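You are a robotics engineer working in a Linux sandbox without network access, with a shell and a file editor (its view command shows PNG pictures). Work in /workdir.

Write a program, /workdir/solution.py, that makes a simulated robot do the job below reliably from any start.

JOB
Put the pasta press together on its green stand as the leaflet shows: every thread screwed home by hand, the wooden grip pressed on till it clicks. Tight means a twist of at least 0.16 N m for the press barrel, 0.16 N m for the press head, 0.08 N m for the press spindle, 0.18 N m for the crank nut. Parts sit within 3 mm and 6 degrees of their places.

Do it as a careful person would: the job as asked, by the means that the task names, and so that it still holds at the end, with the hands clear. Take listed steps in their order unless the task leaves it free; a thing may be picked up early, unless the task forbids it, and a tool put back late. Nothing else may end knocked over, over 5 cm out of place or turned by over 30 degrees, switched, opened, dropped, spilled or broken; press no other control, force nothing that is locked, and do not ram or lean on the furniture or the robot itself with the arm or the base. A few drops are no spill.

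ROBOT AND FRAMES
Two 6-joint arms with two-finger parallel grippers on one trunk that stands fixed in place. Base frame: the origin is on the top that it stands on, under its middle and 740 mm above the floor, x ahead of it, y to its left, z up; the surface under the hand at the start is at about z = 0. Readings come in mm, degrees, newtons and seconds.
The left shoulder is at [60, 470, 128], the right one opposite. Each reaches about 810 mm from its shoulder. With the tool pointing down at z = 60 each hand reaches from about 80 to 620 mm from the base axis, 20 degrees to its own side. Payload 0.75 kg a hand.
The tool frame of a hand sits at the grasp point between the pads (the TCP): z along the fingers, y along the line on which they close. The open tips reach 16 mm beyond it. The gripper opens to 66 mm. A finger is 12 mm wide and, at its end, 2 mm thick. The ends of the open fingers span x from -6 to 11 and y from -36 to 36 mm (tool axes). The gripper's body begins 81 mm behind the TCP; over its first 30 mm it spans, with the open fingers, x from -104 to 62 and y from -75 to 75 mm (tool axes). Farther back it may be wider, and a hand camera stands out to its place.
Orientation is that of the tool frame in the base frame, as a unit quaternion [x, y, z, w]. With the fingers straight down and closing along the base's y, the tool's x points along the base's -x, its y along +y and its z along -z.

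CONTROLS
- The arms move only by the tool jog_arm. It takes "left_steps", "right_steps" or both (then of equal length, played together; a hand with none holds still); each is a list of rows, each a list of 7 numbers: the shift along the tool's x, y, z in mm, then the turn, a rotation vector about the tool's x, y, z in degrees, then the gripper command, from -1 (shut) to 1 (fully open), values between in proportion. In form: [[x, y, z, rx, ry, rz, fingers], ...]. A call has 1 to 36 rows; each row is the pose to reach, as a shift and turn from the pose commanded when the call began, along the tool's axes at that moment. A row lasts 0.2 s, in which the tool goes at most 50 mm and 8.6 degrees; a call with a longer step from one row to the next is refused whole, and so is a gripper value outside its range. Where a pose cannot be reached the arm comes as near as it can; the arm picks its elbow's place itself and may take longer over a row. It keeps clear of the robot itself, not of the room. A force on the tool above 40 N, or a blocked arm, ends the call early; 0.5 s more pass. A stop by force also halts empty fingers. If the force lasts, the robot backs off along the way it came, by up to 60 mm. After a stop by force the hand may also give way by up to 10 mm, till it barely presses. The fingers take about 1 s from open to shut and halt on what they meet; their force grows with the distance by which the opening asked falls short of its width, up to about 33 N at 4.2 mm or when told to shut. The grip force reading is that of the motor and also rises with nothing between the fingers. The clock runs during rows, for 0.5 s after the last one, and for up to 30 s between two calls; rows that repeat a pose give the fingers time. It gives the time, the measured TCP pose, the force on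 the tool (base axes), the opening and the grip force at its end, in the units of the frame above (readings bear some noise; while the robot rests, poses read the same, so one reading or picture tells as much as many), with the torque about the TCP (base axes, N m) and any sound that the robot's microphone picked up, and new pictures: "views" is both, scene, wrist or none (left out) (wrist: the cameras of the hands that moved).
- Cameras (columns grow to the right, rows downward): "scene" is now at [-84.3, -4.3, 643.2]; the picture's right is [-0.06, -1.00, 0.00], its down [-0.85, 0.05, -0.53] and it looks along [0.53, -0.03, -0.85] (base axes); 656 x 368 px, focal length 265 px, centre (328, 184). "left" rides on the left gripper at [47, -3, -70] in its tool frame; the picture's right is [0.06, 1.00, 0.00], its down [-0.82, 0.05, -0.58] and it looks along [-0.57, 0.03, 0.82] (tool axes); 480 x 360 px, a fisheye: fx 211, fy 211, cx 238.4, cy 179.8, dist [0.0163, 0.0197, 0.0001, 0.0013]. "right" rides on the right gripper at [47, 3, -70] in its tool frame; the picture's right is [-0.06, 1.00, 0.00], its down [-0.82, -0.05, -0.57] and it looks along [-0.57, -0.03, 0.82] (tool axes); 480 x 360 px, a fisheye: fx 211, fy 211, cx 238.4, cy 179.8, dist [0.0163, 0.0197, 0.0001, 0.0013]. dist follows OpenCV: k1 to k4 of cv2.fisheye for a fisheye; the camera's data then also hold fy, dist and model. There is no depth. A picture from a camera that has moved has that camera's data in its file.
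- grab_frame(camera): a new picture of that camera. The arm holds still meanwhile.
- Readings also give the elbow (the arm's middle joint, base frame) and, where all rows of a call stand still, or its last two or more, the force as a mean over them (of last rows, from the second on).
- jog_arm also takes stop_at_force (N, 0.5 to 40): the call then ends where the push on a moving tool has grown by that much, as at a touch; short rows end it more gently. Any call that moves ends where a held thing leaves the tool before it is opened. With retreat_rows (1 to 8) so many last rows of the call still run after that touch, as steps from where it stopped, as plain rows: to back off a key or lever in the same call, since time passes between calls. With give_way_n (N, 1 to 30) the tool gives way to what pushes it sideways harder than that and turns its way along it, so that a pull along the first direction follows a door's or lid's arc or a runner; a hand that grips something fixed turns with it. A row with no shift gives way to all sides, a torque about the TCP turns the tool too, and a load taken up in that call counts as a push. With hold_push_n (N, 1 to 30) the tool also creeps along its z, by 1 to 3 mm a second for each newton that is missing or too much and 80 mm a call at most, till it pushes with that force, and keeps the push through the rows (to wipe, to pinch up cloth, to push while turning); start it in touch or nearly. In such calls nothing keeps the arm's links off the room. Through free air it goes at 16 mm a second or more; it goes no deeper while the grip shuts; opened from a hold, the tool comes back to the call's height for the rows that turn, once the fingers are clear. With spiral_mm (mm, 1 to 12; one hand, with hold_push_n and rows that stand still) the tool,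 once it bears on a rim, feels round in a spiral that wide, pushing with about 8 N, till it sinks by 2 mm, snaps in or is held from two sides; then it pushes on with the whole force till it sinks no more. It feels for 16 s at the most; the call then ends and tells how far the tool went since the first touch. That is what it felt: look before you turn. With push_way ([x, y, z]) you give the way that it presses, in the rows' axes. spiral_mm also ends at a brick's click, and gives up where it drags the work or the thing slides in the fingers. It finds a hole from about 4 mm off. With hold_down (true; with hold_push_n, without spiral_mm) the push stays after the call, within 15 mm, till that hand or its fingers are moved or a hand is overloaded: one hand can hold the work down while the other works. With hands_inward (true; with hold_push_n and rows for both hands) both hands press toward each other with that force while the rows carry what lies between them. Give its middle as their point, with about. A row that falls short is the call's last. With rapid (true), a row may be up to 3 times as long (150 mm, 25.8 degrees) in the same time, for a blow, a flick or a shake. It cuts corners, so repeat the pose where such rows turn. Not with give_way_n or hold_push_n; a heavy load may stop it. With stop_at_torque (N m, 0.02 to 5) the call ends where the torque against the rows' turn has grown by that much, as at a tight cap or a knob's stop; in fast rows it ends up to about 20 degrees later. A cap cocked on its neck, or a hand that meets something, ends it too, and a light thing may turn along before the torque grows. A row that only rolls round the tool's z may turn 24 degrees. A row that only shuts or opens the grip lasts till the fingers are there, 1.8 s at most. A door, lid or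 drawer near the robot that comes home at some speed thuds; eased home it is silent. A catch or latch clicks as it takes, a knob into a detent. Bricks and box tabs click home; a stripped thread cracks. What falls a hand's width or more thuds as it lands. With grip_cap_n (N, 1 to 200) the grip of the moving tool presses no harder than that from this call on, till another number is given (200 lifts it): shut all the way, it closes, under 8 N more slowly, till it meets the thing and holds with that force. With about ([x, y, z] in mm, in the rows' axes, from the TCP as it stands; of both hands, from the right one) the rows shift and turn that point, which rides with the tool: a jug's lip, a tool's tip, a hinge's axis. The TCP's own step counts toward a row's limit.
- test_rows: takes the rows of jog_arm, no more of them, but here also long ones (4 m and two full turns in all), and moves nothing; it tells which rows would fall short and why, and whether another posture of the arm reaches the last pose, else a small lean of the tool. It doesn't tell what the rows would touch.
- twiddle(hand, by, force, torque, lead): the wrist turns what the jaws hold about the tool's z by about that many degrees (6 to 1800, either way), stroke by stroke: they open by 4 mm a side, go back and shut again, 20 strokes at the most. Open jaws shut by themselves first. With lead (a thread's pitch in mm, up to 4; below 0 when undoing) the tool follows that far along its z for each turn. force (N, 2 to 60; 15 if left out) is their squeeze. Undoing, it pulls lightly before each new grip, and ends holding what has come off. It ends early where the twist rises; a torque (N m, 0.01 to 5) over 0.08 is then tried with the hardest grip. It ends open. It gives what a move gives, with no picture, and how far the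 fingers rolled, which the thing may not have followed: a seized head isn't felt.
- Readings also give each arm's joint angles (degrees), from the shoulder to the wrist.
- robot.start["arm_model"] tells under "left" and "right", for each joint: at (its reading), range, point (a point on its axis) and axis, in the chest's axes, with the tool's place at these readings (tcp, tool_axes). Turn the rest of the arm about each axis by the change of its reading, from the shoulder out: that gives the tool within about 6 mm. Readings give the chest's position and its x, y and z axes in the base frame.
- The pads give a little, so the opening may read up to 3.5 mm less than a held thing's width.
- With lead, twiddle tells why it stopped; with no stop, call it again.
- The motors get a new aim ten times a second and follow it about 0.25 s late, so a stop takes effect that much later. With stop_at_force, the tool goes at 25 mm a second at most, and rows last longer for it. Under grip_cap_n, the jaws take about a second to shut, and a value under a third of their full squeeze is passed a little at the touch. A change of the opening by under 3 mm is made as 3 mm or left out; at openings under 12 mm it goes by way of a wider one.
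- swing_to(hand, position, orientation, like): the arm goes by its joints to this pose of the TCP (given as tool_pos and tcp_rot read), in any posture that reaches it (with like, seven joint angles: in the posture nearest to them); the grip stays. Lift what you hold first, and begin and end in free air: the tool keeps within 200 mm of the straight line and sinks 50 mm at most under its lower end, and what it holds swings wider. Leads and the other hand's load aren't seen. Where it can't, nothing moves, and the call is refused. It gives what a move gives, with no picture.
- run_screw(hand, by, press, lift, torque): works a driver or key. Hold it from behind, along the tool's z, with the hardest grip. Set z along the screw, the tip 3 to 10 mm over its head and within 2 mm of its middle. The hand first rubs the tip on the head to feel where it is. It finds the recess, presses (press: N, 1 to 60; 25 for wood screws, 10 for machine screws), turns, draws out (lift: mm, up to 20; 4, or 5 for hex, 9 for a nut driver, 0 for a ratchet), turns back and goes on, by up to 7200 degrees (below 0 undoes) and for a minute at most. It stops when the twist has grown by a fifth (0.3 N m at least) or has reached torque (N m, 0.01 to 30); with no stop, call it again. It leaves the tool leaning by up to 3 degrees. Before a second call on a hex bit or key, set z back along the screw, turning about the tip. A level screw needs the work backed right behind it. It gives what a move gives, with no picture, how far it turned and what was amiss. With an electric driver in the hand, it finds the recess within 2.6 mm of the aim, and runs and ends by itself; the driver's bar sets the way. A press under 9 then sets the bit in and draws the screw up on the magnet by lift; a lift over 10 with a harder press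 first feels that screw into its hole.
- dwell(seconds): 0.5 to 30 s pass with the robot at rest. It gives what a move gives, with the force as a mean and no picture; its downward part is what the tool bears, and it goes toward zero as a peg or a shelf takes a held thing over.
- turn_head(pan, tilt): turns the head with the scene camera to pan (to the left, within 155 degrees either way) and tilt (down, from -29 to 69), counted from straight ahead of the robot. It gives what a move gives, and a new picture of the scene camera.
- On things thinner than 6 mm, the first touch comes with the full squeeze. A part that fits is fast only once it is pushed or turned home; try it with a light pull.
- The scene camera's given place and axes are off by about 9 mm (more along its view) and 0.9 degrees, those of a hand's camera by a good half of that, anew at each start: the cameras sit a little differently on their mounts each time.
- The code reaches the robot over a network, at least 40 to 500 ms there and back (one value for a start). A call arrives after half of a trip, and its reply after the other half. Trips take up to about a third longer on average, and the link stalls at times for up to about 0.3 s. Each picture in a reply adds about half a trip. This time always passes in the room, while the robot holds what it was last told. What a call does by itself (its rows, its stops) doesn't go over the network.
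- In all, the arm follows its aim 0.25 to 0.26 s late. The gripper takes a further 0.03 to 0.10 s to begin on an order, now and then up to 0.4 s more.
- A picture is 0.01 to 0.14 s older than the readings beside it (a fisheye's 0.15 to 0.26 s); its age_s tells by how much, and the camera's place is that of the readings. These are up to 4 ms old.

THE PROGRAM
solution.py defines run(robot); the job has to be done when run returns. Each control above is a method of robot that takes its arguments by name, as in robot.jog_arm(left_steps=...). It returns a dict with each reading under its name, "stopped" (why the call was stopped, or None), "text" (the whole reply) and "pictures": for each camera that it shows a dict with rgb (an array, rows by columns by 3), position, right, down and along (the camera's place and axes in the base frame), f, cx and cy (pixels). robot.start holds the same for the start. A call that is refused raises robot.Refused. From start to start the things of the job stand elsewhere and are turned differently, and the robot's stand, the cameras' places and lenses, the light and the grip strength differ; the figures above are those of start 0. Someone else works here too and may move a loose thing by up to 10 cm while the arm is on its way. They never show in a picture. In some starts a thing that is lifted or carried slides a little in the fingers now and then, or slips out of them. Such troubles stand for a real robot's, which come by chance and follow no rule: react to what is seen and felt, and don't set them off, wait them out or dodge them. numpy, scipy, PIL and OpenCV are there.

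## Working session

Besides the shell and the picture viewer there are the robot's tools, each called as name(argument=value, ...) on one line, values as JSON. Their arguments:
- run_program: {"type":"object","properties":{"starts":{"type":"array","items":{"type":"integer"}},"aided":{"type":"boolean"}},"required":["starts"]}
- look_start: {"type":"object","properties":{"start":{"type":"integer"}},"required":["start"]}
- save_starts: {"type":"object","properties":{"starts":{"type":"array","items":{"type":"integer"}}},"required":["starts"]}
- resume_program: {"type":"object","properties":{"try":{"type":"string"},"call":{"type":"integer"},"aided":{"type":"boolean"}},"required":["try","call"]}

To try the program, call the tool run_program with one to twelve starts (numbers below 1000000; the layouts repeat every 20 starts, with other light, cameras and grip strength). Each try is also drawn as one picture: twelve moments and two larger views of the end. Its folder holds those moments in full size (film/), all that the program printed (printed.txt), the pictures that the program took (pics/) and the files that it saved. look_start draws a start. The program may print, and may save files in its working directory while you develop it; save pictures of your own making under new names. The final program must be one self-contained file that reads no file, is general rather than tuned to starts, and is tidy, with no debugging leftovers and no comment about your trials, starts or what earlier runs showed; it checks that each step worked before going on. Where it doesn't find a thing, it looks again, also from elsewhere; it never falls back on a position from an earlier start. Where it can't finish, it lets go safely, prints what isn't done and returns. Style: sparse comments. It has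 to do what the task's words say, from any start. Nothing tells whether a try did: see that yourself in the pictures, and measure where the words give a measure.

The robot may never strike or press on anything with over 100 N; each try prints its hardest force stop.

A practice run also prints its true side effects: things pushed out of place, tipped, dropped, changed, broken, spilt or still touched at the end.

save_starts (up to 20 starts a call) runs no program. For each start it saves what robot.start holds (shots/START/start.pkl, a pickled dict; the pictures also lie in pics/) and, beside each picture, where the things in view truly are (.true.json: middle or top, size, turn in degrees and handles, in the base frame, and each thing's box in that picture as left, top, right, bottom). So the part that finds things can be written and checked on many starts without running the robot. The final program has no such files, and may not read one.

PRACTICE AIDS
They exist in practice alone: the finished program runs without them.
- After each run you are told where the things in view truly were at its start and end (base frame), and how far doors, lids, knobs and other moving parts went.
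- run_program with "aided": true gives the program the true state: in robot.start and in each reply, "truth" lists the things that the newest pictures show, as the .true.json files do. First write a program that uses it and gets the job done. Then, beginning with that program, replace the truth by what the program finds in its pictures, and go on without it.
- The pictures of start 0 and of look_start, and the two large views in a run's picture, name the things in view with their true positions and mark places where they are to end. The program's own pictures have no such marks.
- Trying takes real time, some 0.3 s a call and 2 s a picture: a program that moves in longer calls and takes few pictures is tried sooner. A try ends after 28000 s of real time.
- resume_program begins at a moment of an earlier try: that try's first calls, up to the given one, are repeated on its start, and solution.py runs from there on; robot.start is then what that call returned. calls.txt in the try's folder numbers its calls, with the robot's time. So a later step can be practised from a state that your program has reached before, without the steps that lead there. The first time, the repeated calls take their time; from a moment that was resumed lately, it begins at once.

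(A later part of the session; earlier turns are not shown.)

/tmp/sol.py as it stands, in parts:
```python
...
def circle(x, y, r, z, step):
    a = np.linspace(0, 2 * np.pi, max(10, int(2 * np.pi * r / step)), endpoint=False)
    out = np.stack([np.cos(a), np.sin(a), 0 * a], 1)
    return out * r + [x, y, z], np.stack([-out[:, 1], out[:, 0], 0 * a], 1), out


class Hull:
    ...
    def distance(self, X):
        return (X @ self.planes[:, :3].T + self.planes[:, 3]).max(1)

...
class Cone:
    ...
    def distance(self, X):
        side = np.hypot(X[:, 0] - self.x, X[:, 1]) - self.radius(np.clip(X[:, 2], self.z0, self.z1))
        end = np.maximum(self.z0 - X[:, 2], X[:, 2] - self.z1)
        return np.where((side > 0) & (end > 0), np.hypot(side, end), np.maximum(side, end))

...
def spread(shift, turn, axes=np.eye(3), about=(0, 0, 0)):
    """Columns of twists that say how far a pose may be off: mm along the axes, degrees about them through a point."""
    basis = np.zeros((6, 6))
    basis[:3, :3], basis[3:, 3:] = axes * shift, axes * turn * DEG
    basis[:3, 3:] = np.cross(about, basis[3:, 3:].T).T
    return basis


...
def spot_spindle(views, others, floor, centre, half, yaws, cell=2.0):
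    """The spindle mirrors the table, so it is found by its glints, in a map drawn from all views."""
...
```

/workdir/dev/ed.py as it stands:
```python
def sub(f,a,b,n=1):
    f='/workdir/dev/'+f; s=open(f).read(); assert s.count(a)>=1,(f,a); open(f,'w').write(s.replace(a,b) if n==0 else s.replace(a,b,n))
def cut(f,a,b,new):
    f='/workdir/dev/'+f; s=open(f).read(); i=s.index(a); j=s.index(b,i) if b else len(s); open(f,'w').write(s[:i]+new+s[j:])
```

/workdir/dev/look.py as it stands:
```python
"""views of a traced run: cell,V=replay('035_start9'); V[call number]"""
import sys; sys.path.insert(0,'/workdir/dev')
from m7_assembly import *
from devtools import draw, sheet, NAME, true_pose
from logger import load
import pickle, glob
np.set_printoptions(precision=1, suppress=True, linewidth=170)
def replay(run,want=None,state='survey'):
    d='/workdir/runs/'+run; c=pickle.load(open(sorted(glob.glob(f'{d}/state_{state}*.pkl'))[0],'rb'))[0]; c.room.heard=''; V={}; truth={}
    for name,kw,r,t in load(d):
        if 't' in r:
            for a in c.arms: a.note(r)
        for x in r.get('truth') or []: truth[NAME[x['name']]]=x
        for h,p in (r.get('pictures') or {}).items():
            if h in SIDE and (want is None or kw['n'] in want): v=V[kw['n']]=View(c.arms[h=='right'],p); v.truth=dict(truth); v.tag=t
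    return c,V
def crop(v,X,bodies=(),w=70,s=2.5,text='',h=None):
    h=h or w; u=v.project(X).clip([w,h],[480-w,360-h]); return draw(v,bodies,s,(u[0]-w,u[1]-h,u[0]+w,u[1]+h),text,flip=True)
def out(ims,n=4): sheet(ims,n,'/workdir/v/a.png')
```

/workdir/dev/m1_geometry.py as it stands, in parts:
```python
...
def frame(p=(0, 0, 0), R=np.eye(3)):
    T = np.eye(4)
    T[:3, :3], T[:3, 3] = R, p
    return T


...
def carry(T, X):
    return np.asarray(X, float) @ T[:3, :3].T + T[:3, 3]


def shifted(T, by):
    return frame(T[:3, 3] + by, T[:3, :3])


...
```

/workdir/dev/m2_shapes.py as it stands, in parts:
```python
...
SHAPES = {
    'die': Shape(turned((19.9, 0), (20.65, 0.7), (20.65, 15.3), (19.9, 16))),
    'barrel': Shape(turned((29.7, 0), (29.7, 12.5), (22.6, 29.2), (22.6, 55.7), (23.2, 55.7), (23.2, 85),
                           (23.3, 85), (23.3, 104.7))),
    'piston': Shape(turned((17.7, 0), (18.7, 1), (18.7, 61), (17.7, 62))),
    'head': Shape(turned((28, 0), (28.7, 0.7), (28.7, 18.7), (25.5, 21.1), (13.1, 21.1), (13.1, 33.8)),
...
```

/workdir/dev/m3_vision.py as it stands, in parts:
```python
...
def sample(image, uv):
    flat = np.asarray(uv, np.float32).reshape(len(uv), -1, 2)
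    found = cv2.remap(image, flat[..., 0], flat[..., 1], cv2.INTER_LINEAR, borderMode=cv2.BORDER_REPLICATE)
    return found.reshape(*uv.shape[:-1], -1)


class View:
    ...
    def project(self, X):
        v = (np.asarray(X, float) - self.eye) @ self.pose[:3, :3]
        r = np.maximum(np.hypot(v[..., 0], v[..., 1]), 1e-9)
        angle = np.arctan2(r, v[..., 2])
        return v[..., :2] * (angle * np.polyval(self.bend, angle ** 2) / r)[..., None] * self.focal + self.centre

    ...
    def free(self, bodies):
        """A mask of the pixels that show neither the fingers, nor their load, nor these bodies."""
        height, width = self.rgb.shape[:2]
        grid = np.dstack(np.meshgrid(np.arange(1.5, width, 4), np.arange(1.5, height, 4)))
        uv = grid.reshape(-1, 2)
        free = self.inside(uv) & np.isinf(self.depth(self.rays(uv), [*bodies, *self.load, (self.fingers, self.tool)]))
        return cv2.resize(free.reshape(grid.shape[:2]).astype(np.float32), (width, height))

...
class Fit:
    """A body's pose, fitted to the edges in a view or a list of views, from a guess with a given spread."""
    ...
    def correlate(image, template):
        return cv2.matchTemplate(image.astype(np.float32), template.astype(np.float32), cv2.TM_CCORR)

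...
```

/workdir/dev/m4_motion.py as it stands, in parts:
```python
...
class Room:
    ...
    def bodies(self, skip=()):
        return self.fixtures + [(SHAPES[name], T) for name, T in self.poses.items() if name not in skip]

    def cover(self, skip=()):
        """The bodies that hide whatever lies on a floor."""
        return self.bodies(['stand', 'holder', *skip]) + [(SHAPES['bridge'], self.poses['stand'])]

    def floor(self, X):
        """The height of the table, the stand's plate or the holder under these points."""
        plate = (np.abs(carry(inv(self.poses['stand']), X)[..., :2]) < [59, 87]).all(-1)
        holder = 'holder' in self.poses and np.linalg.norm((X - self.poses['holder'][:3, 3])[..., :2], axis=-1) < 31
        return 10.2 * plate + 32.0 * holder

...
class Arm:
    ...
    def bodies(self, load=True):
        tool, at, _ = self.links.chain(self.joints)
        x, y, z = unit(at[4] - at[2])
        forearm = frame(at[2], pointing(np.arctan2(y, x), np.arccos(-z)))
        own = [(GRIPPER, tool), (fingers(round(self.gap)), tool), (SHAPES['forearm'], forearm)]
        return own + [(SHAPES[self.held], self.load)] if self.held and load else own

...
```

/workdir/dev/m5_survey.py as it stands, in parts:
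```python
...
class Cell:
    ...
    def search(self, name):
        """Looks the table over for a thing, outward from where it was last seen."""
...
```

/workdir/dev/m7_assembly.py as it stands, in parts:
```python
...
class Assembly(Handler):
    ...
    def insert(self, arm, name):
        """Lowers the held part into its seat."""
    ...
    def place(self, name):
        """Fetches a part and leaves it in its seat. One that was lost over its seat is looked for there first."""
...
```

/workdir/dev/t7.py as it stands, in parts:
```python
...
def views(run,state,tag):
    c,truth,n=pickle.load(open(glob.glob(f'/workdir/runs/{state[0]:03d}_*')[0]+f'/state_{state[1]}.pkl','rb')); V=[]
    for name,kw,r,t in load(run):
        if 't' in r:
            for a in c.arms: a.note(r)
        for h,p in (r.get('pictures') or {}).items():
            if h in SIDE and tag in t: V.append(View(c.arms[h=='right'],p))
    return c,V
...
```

```bash
cd /workdir && for s in 130 132 126; do echo == $s; awk '/ square /{p=1} /inserted crank/{p=0;print} p' runs/049_start$s/trace.txt | grep -E "square|side|sunk|inserted|in hand" | cut -c1-175 | awk '/in hand/{t=$0; sub(/.*true/,"true",t); next} {print $0, (/side/? t:"")}' | cut -c1-170 | tail -22; done
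```

```text
== 130
352 892s square 39.4 true [350.0, 80.0, 212.0] y42 t0 
374 961s   side 0.89 n94 s1.4 foot [ -0.6   0.9 264.4] tilt 0.9 pad [26.1 -0.2  7. ] lean 19 true [374.0, 53.0, 280.0] y-49 t2
379 965s   side 0.96 n113 s0.7 foot [ -0.9  -2.1 253.1] tilt 0.2 pad [25.1 -0.3  8.3] lean 19 true [372.0, 50.0, 269.0] y-51 t1
387 975s   side 0.94 n116 s1.0 foot [ -0.8   0.2 239.3] tilt 0.5 pad [25.4 -0.4  8.2] lean 20 true [373.0, 52.0, 255.0] y-50 t1
387 975s  sunk False head -51 aim z 238.0 
392 988s   side 0.94 n113 s1.2 foot [ -0.8   0.4 239.4] tilt 0.2 pad [25.3 -0.5  7.9] lean 20 true [373.0, 52.0, 255.0] y-50 t1
392 988s  sunk False head -50 aim z 237.2 
394 992s   side 0.83 n98 s0.5 foot [ -2.8   2.3 265.9] tilt 0.7 pad [25.  -0.3  8.3] lean 20 true [371.0, 54.0, 282.0] y-50 t1
397 994s   side 0.95 n116 s0.7 foot [ -2.2   0.7 251.2] tilt 0.2 pad [25.1 -0.3  8.1] lean 19 true [371.0, 53.0, 267.0] y-50 t1
408 1007s   side 0.93 n112 s0.9 foot [ -0.9   0.1 239.1] tilt 0.8 pad [25.5 -0.4  8.1] lean 20 true [372.0, 52.0, 256.0] y-50 t0
408 1007s  sunk False head -51 aim z 233.4 
413 1019s   side 0.87 n112 s0.8 foot [ -3.4   0.5 240.8] tilt 0.3 pad [25.5 -0.3  8.1] lean 20 true [370.0, 52.0, 257.0] y-50 t0
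413 1019s  sunk False head -51 aim z 232.4 
415 1023s   side 0.89 n95 s0.6 foot [ -5.2   1.5 270.4] tilt 0.3 pad [24.9 -0.2  8.6] lean 21 true [368.0, 54.0, 287.0] y-50 t0
418 1025s   side 0.85 n110 s0.8 foot [ -1.7   0.1 256. ] tilt 0.9 pad [25.  -0.3  8.2] lean 20 true [371.0, 52.0, 272.0] y-50 t0
429 1039s   side 0.91 n111 s0.9 foot [  0.2  -0.4 237. ] tilt 1.8 pad [25.3 -0.4  8.1] lean 20 true [373.0, 52.0, 254.0] y-50 t1
429 1039s  sunk True head -50 aim z 234.3 
429 1039s inserted crank [ -0.4   0.2 237. ] q [54.3 16.  66.  -1.8 76.2  4.1] 
== 132
357 854s square 44.6 true [300.0, 80.0, 213.0] y-134 t0 
389 928s   side 0.82 n95 s0.3 foot [ -0.7   0.4 264.9] tilt 0.9 pad [24.5 -0.2 11.9] lean 10 true [326.0, 55.0, 281.0] y-45 t1
392 929s   side 0.97 n113 s0.6 foot [  1.3  -0.1 253.1] tilt 0.2 pad [24.5 -0.3 10.8] lean 9 true [328.0, 54.0, 269.0] y-46 t1
401 938s   side 0.92 n115 s1.1 foot [ -0.2   0.5 238.9] tilt 0.5 pad [24.7 -0.3 10.1] lean 9 true [326.0, 55.0, 255.0] y-45 t1
401 938s  sunk False head -46 aim z 234.8 
406 950s   side 0.95 n115 s0.9 foot [ -0.4   0.5 239.2] tilt 0.8 pad [24.6 -0.3 10.3] lean 10 true [325.0, 55.0, 256.0] y-45 t1
406 950s  sunk False head -46 aim z 233.4 
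408 953s   side 0.89 n95 s0.5 foot [ -2.4   1.1 267.5] tilt 0.9 pad [24.4 -0.1 10.6] lean 10 true [324.0, 55.0, 284.0] y-46 t1
411 955s   side 0.95 n114 s0.7 foot [  0.1   0.6 253.2] tilt 0.3 pad [24.6 -0.3 10.3] lean 9 true [326.0, 55.0, 270.0] y-45 t0
420 964s   side 0.94 n117 s1.3 foot [ -0.3   0.4 238.7] tilt 0.8 pad [24.7 -0.4 10.4] lean 10 true [326.0, 55.0, 255.0] y-45 t0
420 964s  sunk False head -45 aim z 233.2 
425 976s   side 0.96 n114 s1.2 foot [ -0.5   1.  239.3] tilt 1.5 pad [24.6 -0.4 10.3] lean 9 true [325.0, 55.0, 257.0] y-45 t1
425 976s  sunk False head -45 aim z 231.8 
427 979s   side 0.86 n88 s0.5 foot [ -0.5   1.7 268.6] tilt 0.5 pad [24.1 -0.2 11.4] lean 11 true [326.0, 56.0, 286.0] y-45 t1
430 981s   side 0.95 n111 s0.8 foot [ -0.7   0.7 255.6] tilt 2.2 pad [24.5 -0.2 10.5] lean 9 true [325.0, 55.0, 273.0] y-45 t1
441 992s   side 0.93 n120 s0.9 foot [  0.2  -0.2 238.5] tilt 0.8 pad [24.6 -0.3 10.3] lean 9 true [326.0, 54.0, 254.0] y-45 t1
441 992s  sunk False head -46 aim z 236.7 
445 1000s   side 0.94 n121 s1.1 foot [ -0.    0.3 235.9] tilt 0.8 pad [24.6 -0.4 10.2] lean 9 true [326.0, 54.0, 252.0] y-45 t1
445 1000s  sunk True head -46 aim z 236.0 
445 1000s inserted crank [ -1.4   0.7 235.9] q [58.9 20.3 57.1 -1.4 94.1 12.9] 
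== 126
373 934s square -1.6 true [350.0, 30.0, 213.0] y90 t0 
403 1005s   side 0.82 n104 s1.4 foot [  2.    5.6 266.8] tilt 4.3 pad [23.8  0.1 18.5] lean 45 true [351.0, -2.0, 280.0] y-91 t5
406 1007s   side 0.88 n124 s1.3 foot [  0.7  -1.6 253.1] tilt 0.8 pad [22.9  0.  18.7] lean 45 true [349.0, -8.0, 269.0] y-91 t1
418 1022s   side 0.86 n110 s1.0 foot [  0.5   0.9 241.5] tilt 13.7 pad [20.4 -0.2 19.4] lean 58 true [349.0, -9.0, 249.0] y-91 t14
418 1022s  sunk False head -92 aim z 237.1 
423 1034s   side 0.81 n97 s1.6 foot [ -1.6   1.5 245.5] tilt 30.0 pad [18.4 -0.1 18.2] lean 74 true [347.0, -8.0, 241.0] y-92 t31
423 1034s  sunk False head -93 aim z 243.2 
425 1039s   side 0.94 n103 s1.1 foot [ -2.    2.8 275.1] tilt 30.5 pad [18.9 -0.1 18.9] lean 74 true [346.0, -7.0, 270.0] y-92 t31
429 1043s   side 0.83 n96 s1.0 foot [  0.9   0.6 254.8] tilt 0.7 pad [18.  -0.2 17.9] lean 74 true [350.0, -6.0, 272.0] y-92 t0
440 1056s   side 0.95 n102 s1.3 foot [  0.4  -0.3 239. ] tilt 0.3 pad [17.9 -0.2 17.6] lean 75 true [350.0, -7.0, 255.0] y-91 t1
440 1056s  sunk False head -91 aim z 232.4 
443 1062s   side 0.89 n100 s1.2 foot [ -0.    0.2 232. ] tilt 0.1 pad [16.9 -0.1 17.6] lean 75 true [349.0, -7.0, 248.0] y-91 t1
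443 1062s  sunk True head -92 aim z 231.9 
443 1062s inserted crank [  0.2   0.3 232. ] q [  41.6   10.6  100.2   88.3   47.9 -104.8] 
```

```bash
cd /workdir && cat > dev/t28.py <<'E'
"""carries: per run, the legs of each held part"""
import sys,glob,re; sys.path.insert(0,'/workdir/dev')
for run in sorted(sum((glob.glob(f'/workdir/runs/{a}*') for a in sys.argv[1:]),[])):
    out=[]; cur=None
    for l in open(run+'/trace.txt'):
        w=l.split()
        if w[2]=='pick': p=re.search(r'\[(.*?)\]',l).group(1).split()
        if w[2]=='picked': cur=w[3]
        if w[2]=='put' and cur:
            q=re.search(r'\[(.*?)\]',l).group(1).split(); out.append(f"{cur}({float(p[0]):.0f},{float(p[1]):.0f}>{float(q[0]):.0f},{float(q[1]):.0f})"); cur=None
    print(run[-3:],' '.join(out))
E
python3 dev/t28.py 043 045 049
```

```text
106 barrel(445,91>204,-79) crank(211,-2>202,-6)
107 spindle(416,-63>209,37) barrel(470,117>339,120) crank(518,-318>202,4) grip(249,-212>212,-0)
108 barrel(469,307>291,121) grip(413,-104>162,24)
110 crank(137,-159>202,3)
111 barrel(182,161>208,157)
112 spindle(147,242>170,39) crank(305,-195>285,-73)
109 barrel(430,399>128,3) barrel(116,49>126,4)
113 spindle(420,-87>165,8)
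114 barrel(298,322>205,157) spindle(128,43>172,79)
115 barrel(363,397>255,-37) spindle(247,267>245,-0) crank(114,-152>200,0)
116 barrel(162,-95>171,-81)
117 
118 crank(249,65>204,-5) grip(464,-168>198,-8)
119 spindle(435,-62>221,6) barrel(416,202>211,80) crank(476,-15>210,5) grip(221,-131>196,-7)
122 barrel(469,148>213,35) crank(113,-62>204,-4)
123 barrel(335,182>211,-41)
124 crank(310,-188>242,-1)
125 barrel(486,78>451,39)
126 barrel(445,92>216,-76) crank(211,-1>203,-5)
127 barrel(470,117>209,34) spindle(416,-61>212,-4) crank(517,-318>203,3) grip(248,-211>208,-2)
128 barrel(470,307>292,118) grip(414,-104>158,19)
129 barrel(430,397>127,-3)
130 crank(135,-159>202,6)
131 barrel(184,161>211,158)
132 spindle(145,244>167,32) crank(303,-195>283,-72)
133 
```

```bash
cd /workdir && grep -n "def spot_spindle" -B22 -A40 dev/m3_vision.py; grep -h "examine spindle" runs/03[89]*/trace.txt runs/04*/trace.txt | grep -v 049_start133 | cut -c1-150 | head -20
```

```text
287-
288-def spot_anyhow(views, name, others, place, slope):
289-    """The likeness and pose of a thing that lies in any way on a place, from close views.
290-    The slope tells how far aside its middle is for each mm of its height."""
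291-    shape, found = SHAPES[name], [(0.0, None)]
292-    for way in LOOSE[name][1] + [(25,)] * (name in ('die', 'head', 'nut')):
293-        rest, plain = at_rest(name, *way), name != 'crank' and way[0] % 180 == 0
294-        for yaw in np.arange(0, 1 if plain else 360, 20 if shape.size > 40 else 30) * DEG:
295-            guess = frame(place + slope * carry(rest, shape.middle)[2], rz(yaw)) @ rest
296-            for slack in (1, 0.5):
297-                basis = spread(slack * np.array([7, 7, 2]), slack * np.array([7, 7, 12]), about=guess[:3, :3] @ shape.middle)
298-                fit = Fit(views, shape, guess, basis, others, reach=12 * slack)
299-                like, part = likeness(name, fit)
300-                lowest = carry(fit.pose, shape.cloud)[:, 2].min() - place[2]
301-                afloat = np.interp(lowest, (-8, -3, 4, 20), (0, 1, 1, 0.8))
302-                found.append((like * min(1, part + 0.5) * afloat, fit.pose))
303-                if like < 0.4:
304-                    break
305-                guess = fit.pose
306-    return max(found, key=lambda result: result[0])
307-
308-
309:def spot_spindle(views, others, floor, centre, half, yaws, cell=2.0):
310-    """The spindle mirrors the table, so it is found by its glints, in a map drawn from all views."""
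311-    def correlate(image, template):
312-        return cv2.matchTemplate(image.astype(np.float32), template.astype(np.float32), cv2.TM_CCORR)
313-
314-    xs, ys = (middle + np.arange(-side - 52, side + 52.1, cell) for middle, side in zip(centre, half))
315-    ground = np.dstack(np.meshgrid(xs, ys, 12.5))
316-    ground[..., 2] += floor(ground)
317-    chart, weights = 0, 0.01
318-    for view in views:
319-        uv, far = view.project(ground), np.linalg.norm(ground - view.eye, axis=2)
320-        free = sample(cv2.erode(view.free(others), np.ones((7, 7))), uv)[..., 0] * view.inside(uv)
321-        weight = free * (250 * (view.eye[2] - 12.5) / far ** 2) ** 4
322-        glints = cv2.GaussianBlur(view.masks['steel'], (0, 0), 0.8 * view.focal[0] / far.min())
323-        chart, weights = chart + weight * sample(glints, uv)[..., 0], weights + weight
324-    chart = chart / weights
325-    x, y = np.meshgrid(*[np.arange(-52, 52.1, cell)] * 2)
326-    best = (0.0, frame())
327-    for yaw in yaws:
328-        pose = frame(R=rz(yaw) @ ry(np.pi / 2)) @ frame((0, 0, -42))
329-        local = carry(inv(pose), np.stack([x, y, 0 * x], -1).reshape(-1, 3))
330-        gap = SHAPES['spindle'].distance(local)
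331-        look = np.interp(gap, [-2, 2, 7], [1, 0.25, 0]) * np.interp(local[:, 2], [38, 42, 70, 74], [1, 0.7, 0.7, 0.5])
332-        look, near = look.reshape(x.shape), gap.reshape(x.shape) < 14
333-        look = (look - look[near].mean()) * near
334-        power = correlate(chart ** 2, near) - correlate(chart, near) ** 2 / near.sum()
335-        match = correlate(chart, look / np.linalg.norm(look)) / np.sqrt(np.maximum(power, 0) + 0.06 ** 2 * near.sum())
336-        j, i = np.unravel_index(match.argmax(), match.shape)
337-        if match[j, i] > best[0]:
338-            best = (match[j, i], shifted(pose, (xs[i] + 52, ys[j] + 52, 12.5)))
339-    return best[0], shifted(best[1], floor(carry(best[1], (0, 0, 50))) * UP)
340-
341-
342-def square_yaw(sightings):
343-    """The turn of the spindle's square, from the sharpness of its edges in several (view, spindle's place)."""
344-    yaws, shifts = np.arange(0, 90, 1.5) * DEG, np.dstack(np.meshgrid(*[np.arange(-1.5, 1.6, 0.5)] * 2)).reshape(-1, 1, 2)
345-    votes = np.zeros(len(yaws))
346-    for view, place in sightings:
347-        for i, yaw in enumerate(yaws):
348-            _, _, uv, normal, _ = view.contour(SQUARE, frame(place, rz(yaw)), [(view.fingers, view.tool)], 1.3)
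349-            sides = [sample(view.features, uv + shifts + side * normal)[..., 0] for side in (-0.7, 0.7)]
615 1597s   examine spindle [580.2 232.3   0. ] (array([579. , 229.9,  12.5]), np.float64(90.0)) true [571.0, 232.0, 13.0] y53 t90
639 1648s   examine spindle [396.9  65.7   0. ] False true [571.0, 232.0, 13.0] y53 t90
643 1659s   examine spindle [658.4 249.3   0. ] (array([657.3, 250.1,  12.5]), np.float64(90.0)) true [571.0, 232.0, 13.0] y53 t90
253 603s   examine spindle [ 517.1 -169.1    0. ] (array([ 525.1, -171.3,   12.5]), np.float64(90.0)) true [677.0, 534.0, -727.0] y163 t90
265 650s   examine spindle [373.2 -26.6   0. ] False true [677.0, 534.0, -727.0] y163 t90
268 662s   examine spindle [ 728.2 -299.7    0. ] False true [677.0, 534.0, -727.0] y163 t90
269 665s   examine spindle [ 732.9 -218.1    0. ] False true [677.0, 534.0, -727.0] y163 t90
270 668s   examine spindle [ 726.6 -378.8    0. ] False true [677.0, 534.0, -727.0] y163 t90
277 694s   examine spindle [344.9  57.4  10.2] False true [677.0, 534.0, -727.0] y163 t90
287 737s   examine spindle [258.3  51.1  10.2] False true [677.0, 534.0, -727.0] y163 t90
295 771s   examine spindle [343.5 -97.4  10.2] False true [677.0, 534.0, -727.0] y163 t90
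299 788s   examine spindle [262.9 -80.2  10.2] False true [677.0, 534.0, -727.0] y163 t90
309 825s   examine spindle [261.6 -11.6  10.2] (array([259. , -10.8,  22.7]), np.float64(90.0)) true [677.0, 534.0, -727.0] y163 t90
332 882s   examine spindle [264.8 -27.   10.2] (array([259.2, -35.8,  22.7]), np.float64(90.0)) true [677.0, 534.0, -727.0] y163 t90
343 923s   examine spindle [261.7 -12.   10.2] (array([259.2, -35.8,  22.7]), np.float64(90.0)) true [677.0, 534.0, -727.0] y163 t90
361 961s   examine spindle [262.7 -35.1  10.2] (array([260.1, -14.8,  22.7]), np.float64(90.0)) true [677.0, 534.0, -727.0] y163 t90
379 1022s   examine spindle [265.3 -26.1  10.2] (array([259.8, -36.4,  22.7]), np.float64(90.0)) true [677.0, 534.0, -727.0] y163 t90
```

```bash
cd /workdir && cat > dev/t29.py <<'E'
from look import *
c,V=replay('049_start133',range(249,381),'spindle_239')
ims=[]
for n,X,yaw in ((251,(525,-171,12),0),(252,(525,-171,12),0),(253,(525,-171,12),0),(254,(525,-171,12),0),(307,(259,-20,22),0),(309,(259,-20,22),0),(344,(259,-20,22),0),(345,(259,-20,22),0)):
    if n in V: ims.append(crop(V[n],np.array(X,float),[],70,2.2,str(n)))
out(ims,4)
E
cd dev && python3 t29.py
```

```text
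(no output)
```

View /workdir/v/a.png

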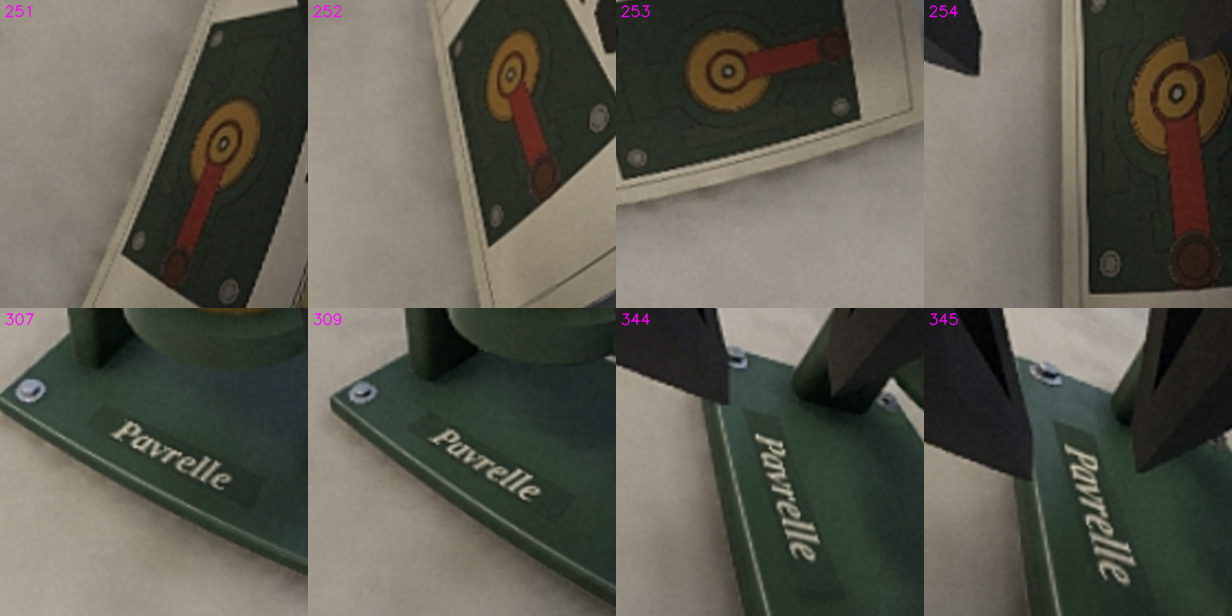

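```bash
cd /workdir && grep -h "confirm spindle" runs/043*/trace.txt runs/045*/trace.txt runs/049_start1[2]*/trace.txt runs/049_start13[0-2]/trace.txt | awk '{print $5}' | sort -n | tr '\n' ' '; echo; grep -h survey runs/049*/trace.txt | grep -o "'leaflet': [^]]*]" | tr '\n' ' '; grep -n "leaflet" dev/m[1-7]*.py; grep -n "def spot_leaflet" -A22 dev/m3_vision.py; cat dev/drop.py
```

```text
0.0 0.64 0.65 0.66 0.67 0.69 0.69 0.69 0.69 0.7 0.71 0.71 0.71 0.71 0.71 0.71 0.71 0.71 0.73 0.74 0.74 0.74 0.75 0.75 0.76 0.76 0.76 0.76 0.76 0.76 0.76 0.77 0.77 0.77 0.77 0.77 0.77 0.78 0.78 0.78 0.79 0.79 0.79 0.79 0.79 0.79 0.79 0.79 0.79 0.8 0.8 0.8 0.8 0.81 0.81 0.82 0.82 0.82 0.82 0.83 0.83 0.84 0.84 0.84 0.85 0.86 0.86 0.88 
'leaflet': [532.0, 69.0] 'leaflet': [499.0, -49.0] 'leaflet': [492.0, 145.0] 'leaflet': [533.0, -13.0] 'leaflet': [580.0, 24.0] 'leaflet': [565.0, 44.0] 'leaflet': [516.0, -40.0] 'leaflet': [492.0, 45.0] 'leaflet': [557.0, 65.0] 'leaflet': [501.0, 66.0] 'leaflet': [534.0, 58.0] 'leaflet': [533.0, -41.0] dev/m2_shapes.py:184:    'leaflet': Shape([Hull([(x + dx, y, z) for x, z in ((0, 0), (135, 265)) for dx in (0, 3) for y in (-210, 210)])]),
dev/m3_vision.py:222:def spot_leaflet(views, others):
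dev/m3_vision.py:223:    """The leaflet's pose: a search for its pale face before a darker ground, then a fit of its edges."""
dev/m3_vision.py:243:        fits = [Fit(view, SHAPES['leaflet'], pose, spread((8, 8, 0.5), (0.2, 0.5, 3)), others, reach) for view in views]
dev/m5_survey.py:71:        poses['leaflet'] = frame((440, 0, 0))
dev/m5_survey.py:98:        leaflet = spot_leaflet(self.views[:8], self.room.bodies(['leaflet']))
dev/m5_survey.py:99:        if leaflet is not None:
dev/m5_survey.py:100:            poses['leaflet'] = leaflet
dev/m7_assembly.py:6:# In the leaflet's order. Heights of each part's foot: where it meets its seat, where it has surely gone in, where the
222:def spot_leaflet(views, others):
223-    """The leaflet's pose: a search for its pale face before a darker ground, then a fit of its edges."""
224-    grid = np.stack(np.meshgrid(np.arange(380, 660, 12.0), np.arange(-330, 331, 12.0), np.arange(-20, 21, 5) * DEG), -1)
225-    grid = grid.reshape(-1, 3)
226-    edge = [(y, 1.0, 0, 1) for y in np.linspace(-190, 190, 7)]
227-    edge += [(210 * side, t, side, 0) for side in (-1, 1) for t in (0.5, 0.7, 0.9)]
228-    votes = np.zeros(len(grid))
229-    for view in views:
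230-        grey = np.log(cv2.GaussianBlur(view.features[..., 0], (0, 0), 1.5) + 0.05)
231-        free = view.free(others)
232-        shades = []
233-        for out in (-9, 9):
234-            x, y, z = np.transpose([(135 * (t + up * out / 297), y + side * out, 265 * (t + up * out / 297))
235-                                    for y, t, side, up in edge])
236-            c, s = np.cos(grid[:, 2:]), np.sin(grid[:, 2:])
237-            uv = view.project(np.stack([grid[:, :1] + c * x - s * y, grid[:, 1:2] + s * x + c * y, z + 0 * c], -1))
238-            shades.append(np.where(sample(free, uv)[..., 0] > 0.99, sample(grey, uv)[..., 0], np.nan))
239-        votes += np.nansum(np.clip(shades[0] - shades[1], 0, 0.5) - 0.2, axis=1)
240-    x, y, yaw = grid[np.argmax(votes)]
241-    pose = frame((x, y, 0), rz(yaw))
242-    for reach in (12, 6):
243-        fits = [Fit(view, SHAPES['leaflet'], pose, spread((8, 8, 0.5), (0.2, 0.5, 3)), others, reach) for view in views]
244-        fits = [fit for fit in fits if fit.score > 0.6]
"""dev only: lets go of parts in mid-air to test search and regrasp"""
import sys; sys.path.insert(0, '/workdir/dev')
import m7_assembly as M, tracer as T
from m7_assembly import *
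def go(robot,run,tag,names,seed=0,times=3,high=(40,260)):
    L=T.install(M,robot); c=T.restore(L,run,tag); rng=np.random.default_rng(seed); c.square=0.3
    axis=c.axis; c.axis=lambda n: axis(n if 'crank' in c.built else 'die')
    for name in names:
        print(f'\n{name}',end=' ')
        for k in range(times+1):
            if L.n>700: print('ABORT'); return
            n0=L.n; L.tag=name; L.say('CYCLE',name)
            try: arm=c.persist(lambda n:c.fetch(n,c.seating_cost(n)),name,5)
            except Trouble as e: print(f'FAILED at {L.n}: {e}'); break
            print(f'{L.n-n0}',end=' ')
            if k==times:
                try: c.put_down(arm)
                except Trouble: c.recover(name)
                break
            b=c.berth(arm,name,arm.grasp,arm.width)
            for k in range(30):
                u=rng.uniform(0,1); here=arm.load; there=frame(c.axis(name)+(SEATS[name].rim+24)*UP,rz(b[2] if b else 0))
                P=nudged(here,between(here,there)*u); P[:2,3]+=rng.normal(0,15,2); P[2,3]=max(P[2,3],rng.uniform(*high)*rng.uniform(.3,1)); G=P@arm.grasp
                q=arm.links.inverse(G)
                if leeway(q)>0 and arm.clearance([q],arm.cloud())>15: break
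            try: arm.travel(G)
            except Trouble: L.say('(slipped by itself)')
            if arm.held:
                arm.held=None; c.room.last_seen[name]=arm.tool[:3,3]; L.say('DROP',name,arm.tool[:3,3]); arm.grip(min(OPEN,arm.width+12))
            c.recover(name)
    c.withdraw()
```

```bash
cd /workdir && sed -n 1,221p dev/m3_vision.py
```

```text
from m2_shapes import *


# ---------------------------------------------------------------- pictures

def sample(image, uv):
    flat = np.asarray(uv, np.float32).reshape(len(uv), -1, 2)
    found = cv2.remap(image, flat[..., 0], flat[..., 1], cv2.INTER_LINEAR, borderMode=cv2.BORDER_REPLICATE)
    return found.reshape(*uv.shape[:-1], -1)


class View:
    """A picture of a hand's camera, placed by the arm's calibration."""

    def __init__(self, arm, picture):
        self.arm, self.rgb, self.q, self.gap = arm, picture['rgb'], arm.read_joints, arm.gap
        self.focal = np.array([picture['f'], picture['fy']])
        self.centre = np.array([picture['cx'], picture['cy']])
        self.bend = np.array([*picture['dist'][::-1], 1.0])
        self.fingers = fingers(round(self.gap))
        r, g, b = np.moveaxis(self.rgb.astype(np.float32) / 130, 2, 0)
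        self.features = np.dstack([(r + g + b) / 3, 1.6 * (r - g), 0.8 * (r + g) - 1.6 * b])
        self.place()
        self.load = [(SHAPES[arm.held], self.tool @ inv(arm.grasp))] if arm.held else []
        self.masks = colours(self)

    def place(self):
        self.tool = self.arm.links.forward(self.q + self.arm.errors[:6])
        self.pose = self.tool @ nudged(self.arm.mount, self.arm.errors[6:12])
        self.eye = self.pose[:3, 3]

    def project(self, X):
        v = (np.asarray(X, float) - self.eye) @ self.pose[:3, :3]
        r = np.maximum(np.hypot(v[..., 0], v[..., 1]), 1e-9)
        angle = np.arctan2(r, v[..., 2])
        return v[..., :2] * (angle * np.polyval(self.bend, angle ** 2) / r)[..., None] * self.focal + self.centre

    def rays(self, uv):
        m = (np.asarray(uv, float) - self.centre) / self.focal
        angle = r = np.maximum(np.hypot(m[..., 0], m[..., 1]), 1e-9)
        for _ in range(8):
            angle = r / np.polyval(self.bend, angle ** 2)
        return np.concatenate([m * (np.sin(angle) / r)[..., None], np.cos(angle)[..., None]], -1) @ self.pose[:3, :3].T

    def point_at(self, uv, z):
        rays = self.rays(uv)
        return self.eye + rays * (z - self.eye[2]) / np.minimum(rays[..., 2:], -1e-3)

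    def inside(self, uv):
        corner = np.array(self.rgb.shape[1::-1])
        return ((uv > 3) & (uv < corner - 4)).all(-1) & (np.linalg.norm(uv - self.centre, axis=-1) < 222)

    def depth(self, rays, bodies):
        """How far each ray runs before it meets one of the (shape, pose) bodies."""
        depth = np.full(len(rays), np.inf)
        for shape, T in bodies:
            to = carry(T, shape.middle) - self.eye
            near = rays @ to > np.sqrt(to @ to - shape.size ** 2) if to @ to > shape.size ** 2 else depth > 0
            if near.any():
                depth[near] = np.minimum(depth[near], shape.enter(carry(inv(T), self.eye), rays[near] @ T[:3, :3]))
        return depth

    def free(self, bodies):
        """A mask of the pixels that show neither the fingers, nor their load, nor these bodies."""
        height, width = self.rgb.shape[:2]
        grid = np.dstack(np.meshgrid(np.arange(1.5, width, 4), np.arange(1.5, height, 4)))
        uv = grid.reshape(-1, 2)
        free = self.inside(uv) & np.isinf(self.depth(self.rays(uv), [*bodies, *self.load, (self.fingers, self.tool)]))
        return cv2.resize(free.reshape(grid.shape[:2]).astype(np.float32), (width, height))

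    def step(self, shape, T, spacing=3.2):
        return spacing * np.linalg.norm(carry(T, shape.middle) - self.eye) / self.focal[0]

    def contour(self, shape, T, others, spacing=3.2):
        """The edges that this view shows of a body: points, pixels moved per mm, pixels, normals, silhouette."""
        X, along, out, outer = shape.outline(carry(inv(T), self.eye), self.step(shape, T, spacing))
        X, along, out = carry(T, X), along @ T[:3, :3].T, out @ T[:3, :3].T
        uv, far = self.project(X), np.linalg.norm(X - self.eye, axis=1)
        keep = self.inside(uv)
        for side in (-1, 1):
            keep &= self.depth(unit(X + side * out * far[:, None] / 130 - self.eye), others) > far - 1 + 3 * (side > 0)
        normal = unit(self.project(X + 0.1 * along) - uv)[:, ::-1] * [1, -1]
        gain = ((self.project(X + 0.1 * out) - uv) * normal).sum(1)[:, None] * 10
        return X[keep], (out * np.abs(gain))[keep], uv[keep], (normal * np.sign(gain))[keep], outer[keep]

    def edges(self, uv, normal, reach):
        """Offsets and weights of the edges found along each normal."""
        s = np.arange(-reach - 1, reach + 1.01, 0.5)
        across = (normal[:, ::-1] * [1, -1])[:, None, None] * np.array([-1.3, 0, 1.3])[:, None]
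        f = sample(self.features, uv[:, None, None] + s[:, None, None] * normal[:, None, None] + across).mean(2)
        slope = np.linalg.norm(f[:, 3:-1] - f[:, 1:-3], axis=2)
        a, b, c = slope[:, :-2], slope[:, 1:-1], slope[:, 2:]
        offset = s[3:-3] + 0.25 * np.clip((c - a) / np.maximum(2 * b - a - c, 1e-6), -1, 1)
        weight = b ** 3 / (b ** 2 + 0.05 ** 2) / np.maximum(slope.max(1, keepdims=True), 1e-6)
        return offset, weight * ((b >= a) & (b > c))


def spread(shift, turn, axes=np.eye(3), about=(0, 0, 0)):
    """Columns of twists that say how far a pose may be off: mm along the axes, degrees about them through a point."""
    basis = np.zeros((6, 6))
    basis[:3, :3], basis[3:, 3:] = axes * shift, axes * turn * DEG
    basis[:3, 3:] = np.cross(about, basis[3:, 3:].T).T
    return basis


class Fit:
    """A body's pose, fitted to the edges in a view or a list of views, from a guess with a given spread."""

    def __init__(self, views, shape, guess, basis, others=(), reach=6, hidden=True):
        self.views = views if isinstance(views, list) else [views]
        self.view, self.camera, self.shape, self.pose = self.views[0], self.views[0].pose, shape, guess
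        self.hiding = {view: list(others) + [(view.fingers, view.tool)] * hidden for view in self.views}
        self.score, self.count, self.covariance, self.surprise = 0.0, 0, basis @ basis.T, np.inf
        x = np.zeros(basis.shape[1])
        for span in [r for r in (24, 12, 6) if r <= reach] + [3, 3]:
            found = [(X, gain, *view.edges(uv, normal, span))
                     for view, (X, gain, uv, normal, _) in self.contours() if len(X) >= 8]
            if not found:
                return
            X, gain, offset, weight = map(np.concatenate, zip(*found))
            J = np.hstack([gain, np.cross(X - self.pose[:3, 3], gain)]) @ basis
            step = np.zeros(len(x))
            for width in span * np.array([0.55, 0.42, 0.33, 0.27]):
                p = weight * np.exp(-0.5 * ((offset - (J @ step)[:, None]) / width) ** 2)
                total = p.sum(1)
                trust = total / (total + 0.08) / width ** 2 / 3
                H = (J.T * trust) @ J + np.eye(len(x))
                step = np.linalg.solve(H, (J.T * trust) @ ((p * offset).sum(1) / np.maximum(total, 1e-9)) - x)
            x += step
            self.pose = nudged(guess, basis @ x)
        self.score, self.count = np.minimum(total * 1.5, 1).mean(), len(X)
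        self.covariance, self.surprise = basis @ np.linalg.solve(H, basis.T), np.linalg.norm(x)

    def contours(self):
        return [(view, view.contour(self.shape, self.pose, self.hiding[view])) for view in self.views]


def fuse(fits):
    """The mean pose of several fits, each trusted where it is sure."""
    floor = spread(0.5, 0.2)
    weights = [np.linalg.inv(fit.covariance + floor @ floor) for fit in fits]
    pull = sum(w @ between(fits[0].pose, fit.pose) for w, fit in zip(weights, fits))
    return nudged(fits[0].pose, np.linalg.solve(sum(weights), pull))


# ---------------------------------------------------------------- finding things

# Each loose thing's colour, and the ways it comes to rest, as pitch or (pitch, roll): the usual one first.
LOOSE = {
    'die': ('copper', [(0,), (90,)]),
    'barrel': ('brass', [(94,), (0,), (180,)]),
    'piston': ('blue', [(0,), (90,)]),
    'head': ('brass', [(0,), (90,), (134,), (180,)]),
    'spindle': ('steel', [(90,)]),
    'crank': ('red', [(0,), (6, 90), (6, -90), (-14, 180)]),
    'nut': ('brass', [(0,), (90,)]),
    'grip': ('brown', [(83.6,), (0,), (180,)]),
    'holder': ('wood', [(0,)]),
}


def over_table(X):
    return (np.abs(X[..., :2] - [320, 0]) < [400, 600]).all(-1)


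def colours(view):
    """Masks of the colours of the job's things, judged against the table's colour."""
    f = np.log(cv2.GaussianBlur(view.rgb, (0, 0), 0.7).astype(np.float32) + 6)
    light, red, blue = f.mean(2), f[..., 0] - f[..., 1], f[..., 2] - f[..., 1]
    grid = np.dstack(np.meshgrid(np.arange(0, f.shape[1], 6), np.arange(0, f.shape[0], 6))).reshape(-1, 2)
    ground = view.inside(grid) & over_table(view.point_at(grid, 0))
    u, v = grid[ground if ground.sum() > 200 else view.inside(grid)].T
    table = light[v, u] >= np.percentile(light[v, u], 70)
    light, red, blue = (c - np.median(c[v[table], u[table]]) for c in (light, red, blue))
    slope = [cv2.Sobel(light, cv2.CV_32F, *order, scale=1 / 8) for order in ((1, 0), (0, 1))]
    shine = cv2.morphologyEx(light, cv2.MORPH_TOPHAT, cv2.getStructuringElement(cv2.MORPH_ELLIPSE, (9, 9)))
    glint = (np.hypot(*[s - cv2.medianBlur(s, 5) for s in slope]) / 0.057 + shine / 0.34) ** 2
    coppery = (red > 0.33) & (red > -0.6 * blue) | (red > 0.12) & (view.rgb[..., 0] > 244)
    plain = (np.abs(red) < 0.2) & (blue > -0.25)
    return {
        'brass': (blue < -0.36) & (red > 0.0) & (red < -0.6 * blue) & (light > -1.9),
        'copper': coppery & (blue < -0.15) & (red < -2.2 * blue) & (light > -1.3),
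        'red': (red > 0.45) & (red > -2.5 * blue),
        'blue': (blue > 0.25) & (red < -0.15) & (light > -1.7),
        'brown': (red > 0.15) & (red < 0.7) & (blue < 0.03) & (red > -1.0 * blue) & (light < -0.5),
        'wood': (red > 0.07) & (red < 0.35) & (blue < -0.08) & (blue > -0.42) & (light > -1.1),
        'green': (red < -0.12) & (blue < 0.12) & (light < -0.4),
        'steel': glint / (glint + 1) * plain,
    }


def patches(mask, least=12):
    """Pixel coordinates of each patch in a mask."""
    mask = cv2.morphologyEx(mask.astype(np.uint8), cv2.MORPH_OPEN, np.ones((3, 3)))
    count, labels, stats, _ = cv2.connectedComponentsWithStats(cv2.morphologyEx(mask, cv2.MORPH_CLOSE, np.ones((3, 3))))
    return [np.argwhere(labels == i)[:, ::-1] for i in range(1, count) if stats[i, cv2.CC_STAT_AREA] >= least]


def share(view, colour, uv):
    """The share of these pixels that show a colour."""
    uv = uv[view.inside(uv)]
    return sample(view.masks[colour].astype(np.float32), uv).mean() if len(uv) else 0.0


def spot_stand(view):
    """The best fit of the stand round a brass ring on green, in a view that may be off by degrees."""
    fits = []
    for patch in patches(view.masks['brass'], 30):
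        ring = view.point_at(patch, 90)
        centre = (ring.min(0) + ring.max(0)) / 2
        if not 38 < np.ptp(ring, axis=0).max() < 80 or not over_table(centre):
            continue
        if share(view, 'green', view.project(circle(*centre[:2], 34, 82, 8)[0])) < 0.45:
            continue
        for yaw in np.array([0, 15, -15, 30, -30, 45, -45, 60, -60, 75, -75, 90]) * DEG:
            fits.append(Fit(view, SHAPES['stand'], frame(centre * [1, 1, 0], rz(yaw)), spread(10, (4, 4, 6)), reach=12))
            if fits[-1].score > 0.7:
                break
    return max(fits, key=lambda fit: fit.score * min(1, fit.count / 150), default=None)
```

```bash
cd /workdir && cat > dev/t30.py <<'E'
from look import *
import re
def both(c,views,place):
    room=c.room; room.poses.pop('spindle',None)
    like,pose=spot_spindle(views,room.cover(),room.floor,place[:2],(25,25),ALL_ROUND,1.5)
    mid=carry(pose,SHAPES['spindle'].middle)
    f=Fit(views,SHAPES['spindle'],pose,spread((2,2,0.8),(0.3,0.3,3),about=mid-pose[:3,3]),room.bodies(),6)
    return f'{like:.2f}/{f.score:.2f}'
c,V=replay('049_start133',range(249,381),'spindle_239')
print('FP',end=' ')
for ns,p in (((251,252,253),(517,-169,0)),((307,308,309),(261,-11,10)),((330,331,332),(264,-27,10)),((341,342,343),(261,-12,10)),((359,360,361),(262,-35,10)),((377,378,379),(265,-26,10)),((254,),(525,-171,0)),((344,),(259,-36,0)),((345,),(259,-36,0))):
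    print(both(c,[V[n] for n in ns if n in V],np.array(p,float)),end=' ')
print('\nTP',end=' ')
for run in sorted(glob.glob('/workdir/runs/049*')):
    L=[l for l in open(run+'/trace.txt')]
    i=next(i for i,l in enumerate(L) if ' pick spindle' in l); p=np.array(re.search(r'\[(.*?)\]',L[i]).group(1).split(),float)
    ns=[int(l.split()[0]) for l in L[i:i+5] if 'confirm spindle' in l]
    c,V=replay(run.split('/')[-1],ns)
    mid=carry(c.room.poses['spindle'],SHAPES['spindle'].middle)
    for n in ns: print(both(c,[V[n]],mid),end=' ')
    print('|',end=' ')
E
cd dev && python3 t30.py
```

```text
FP 0.64/0.35 0.66/0.35 0.65/0.36 0.67/0.37 0.71/0.30 0.65/0.37 0.62/0.29 0.67/0.33 0.69/0.27 
TP 0.83/0.71 | 0.80/0.66 0.75/0.70 | 0.71/0.80 0.65/0.73 | 0.81/0.69 0.77/0.79 | 0.87/0.57 0.78/0.64 | 0.70/0.58 0.71/0.69 | 0.80/0.78 0.76/0.68 | 0.71/0.67 0.68/0.52 | 0.76/0.60 0.70/0.63 | 0.78/0.69 0.77/0.77 | 0.78/0.70 0.75/0.71 | 0.84/0.76 0.83/0.74 | 
```

```bash
cd /workdir && python3 - <<'E'
import sys; sys.path.insert(0,'dev')
from ed import *
f='m3_vision.py'
cut(f,'''    best = (0.0, frame())
    for yaw in yaws:
        pose = frame(R=rz(yaw) @ ry(np.pi / 2))''','''def square_yaw''','''    poses, matches, found = [frame(R=rz(yaw) @ ry(np.pi / 2)) @ frame((0, 0, -42)) for yaw in yaws], [], [(0.0, frame())]
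    for pose in poses:
        local = carry(inv(pose), np.stack([x, y, 0 * x], -1).reshape(-1, 3))
        gap = SHAPES['spindle'].distance(local)
        look = np.interp(gap, [-2, 2, 7], [1, 0.25, 0]) * np.interp(local[:, 2], [38, 42, 70, 74], [1, 0.7, 0.7, 0.5])
        look, near = look.reshape(x.shape), gap.reshape(x.shape) < 14
        look = (look - look[near].mean()) * near
        power = np.maximum(correlate(chart ** 2, near) - correlate(chart, near) ** 2 / near.sum(), 0)
        matches.append(correlate(chart, look / np.linalg.norm(look)) / np.sqrt(power + 0.06 ** 2 * near.sum()))
    best, turn = np.max(matches, axis=0), np.argmax(matches, axis=0)
    while best.max() > max(0.45, *(like for like, _ in found)):
        j, i = np.unravel_index(best.argmax(), best.shape)
        pose = shifted(poses[turn[j, i]], (xs[i] + 52, ys[j] + 52, 12.5))
        pose = shifted(pose, floor(carry(pose, (0, 0, 50))) * UP)
        outline = Fit(views, SHAPES['spindle'], pose, spread((2, 2, 0.8), (0.3, 0.3, 3), about=42 * pose[:3, 2]), others)
        found.append((best[j, i] * min(1, outline.score / 0.55), pose))
        cv2.circle(best, (int(i), int(j)), int(30 / cell), 0, -1)
    return max(found, key=lambda result: result[0])


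''')
sub(f,'''"""The spindle mirrors the table, so it is found by its glints, in a map drawn from all views."""''','''"""The spindle mirrors the table, so it is found by its glints, in a map drawn from all views.
    Print has glints too, but not its outline."""''')
E
cat > dev/t31.py <<'E'
from look import *
import re,time,m3_vision as M3
old=M3.Fit
class F(old):
    def __init__(s,*a,**k):
        old.__init__(s,*a,**k); S.append(round(s.score,2))
M3.Fit=F
for run in sorted(glob.glob('/workdir/runs/049*')+glob.glob('/workdir/runs/045*')):
    n=int(next(l for l in open(run+'/trace.txt') if ' survey ' in l).split()[0])
    c,V=replay(run.split('/')[-1],range(n+1)); room=c.room; was=room.poses.pop('spindle',None); views=list(V.values()); S=[]; t=time.time()
    tr=views[-1].truth['spindle']['centre']
    like,pose=spot_spindle(views,room.bodies(),room.floor,(280,0),(330,520),ALL_ROUND); mid=carry(pose,(0,0,42))
    print(run[-3:],f'{like:.2f}',S,(mid-tr)[:2],f'{time.time()-t:.1f}s',end=' | ')
    o=[]
    for v in views:
        if np.linalg.norm(v.eye-mid)<400 and sample(v.free(room.bodies()),v.project(mid)[None,None])[0,0,0]>.9:
            S=[]; l,p=spot_spindle([v],room.cover(),room.floor,v.eye[:2],(260,260),ALL_ROUND); o.append(f"{l:.2f}{'' if np.linalg.norm(carry(p,(0,0,42))-mid)<20 else 'x'}")
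    print(*o[:9])
E
cd dev && python3 t31.py
```

```text
109 0.85 [np.float64(0.8)] [2. 0.] 1.6s | 0.68 0.81 0.75 0.60 0.72 0.62 0.76 0.61 0.58
113 0.88 [np.float64(0.65)] [12. -3.] 1.5s | 0.77 0.80 0.77 0.59x 0.87 0.78 0.74 0.59 0.75
114 0.87 [np.float64(0.82)] [-2. -2.] 1.5s | 0.87 0.73 0.56 0.58x 0.65 0.81 0.75x 0.76 0.70
115 0.86 [np.float64(0.72)] [3. 2.] 1.5s | 0.82 0.80 0.68 0.50x 0.82 0.82 0.80 0.85
116 0.87 [np.float64(0.65)] [1. 1.] 1.5s | 0.78 0.83 0.84 0.86 0.42x 0.32x 0.29x
117 0.84 [np.float64(0.66)] [ 9. -5.] 1.5s | 0.85
118 0.85 [np.float64(0.68)] [-3.  1.] 1.5s | 0.83 0.78 0.49x
119 0.86 [np.float64(0.57)] [-4. -4.] 1.6s | 0.78 0.77 0.77 0.76 0.83 0.71 0.76 0.73 0.74
122 0.90 [np.float64(0.65)] [5. 0.] 1.6s | 0.88 0.88 0.87 0.70 0.49x 0.79 0.84
123 0.87 [np.float64(0.71)] [ 3. -3.] 1.6s | 0.72 0.83 0.76 0.75 0.83 0.78 0.45x 0.78 0.45x
124 0.88 [np.float64(0.66)] [-2.  1.] 1.6s | 0.71 0.64x 0.63x 0.41x 0.56x 0.73 0.60 0.74 0.79
125 0.80 [np.float64(0.8)] [ 4. -5.] 1.5s | 
126 0.90 [np.float64(0.6)] [ 4. -3.] 1.5s | 0.75 0.83 0.81 0.49 0.51x 0.75
127 0.85 [np.float64(0.59)] [ 2. -4.] 1.6s | 0.80 0.75 0.77 0.74 0.77 0.66 0.72 0.63 0.42x
128 0.83 [np.float64(0.66)] [ 4. -4.] 1.6s | 0.78
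129 0.82 [np.float64(0.68)] [2. 0.] 1.5s | 0.79 0.79 0.70 0.49 0.60x 0.50 0.74 0.61x 0.62
130 0.91 [np.float64(0.6)] [ 2. -6.] 1.6s | 0.84 0.77 0.79 0.74 0.78 0.80 0.38x 0.78 0.86
131 0.89 [np.float64(0.72)] [-2. -1.] 1.5s | 0.87 0.86 0.85 0.64x 0.70 0.46x 0.79
132 0.88 [np.float64(0.73)] [ 2. -4.] 1.6s | 0.84 0.87 0.73 0.52x 0.80 0.84 0.83 0.80
133 0.87 [np.float64(0.68)] [14. -3.] 1.5s | 0.82 0.79 0.82 0.56x 0.87 0.81 0.84 0.71x 0.75
```

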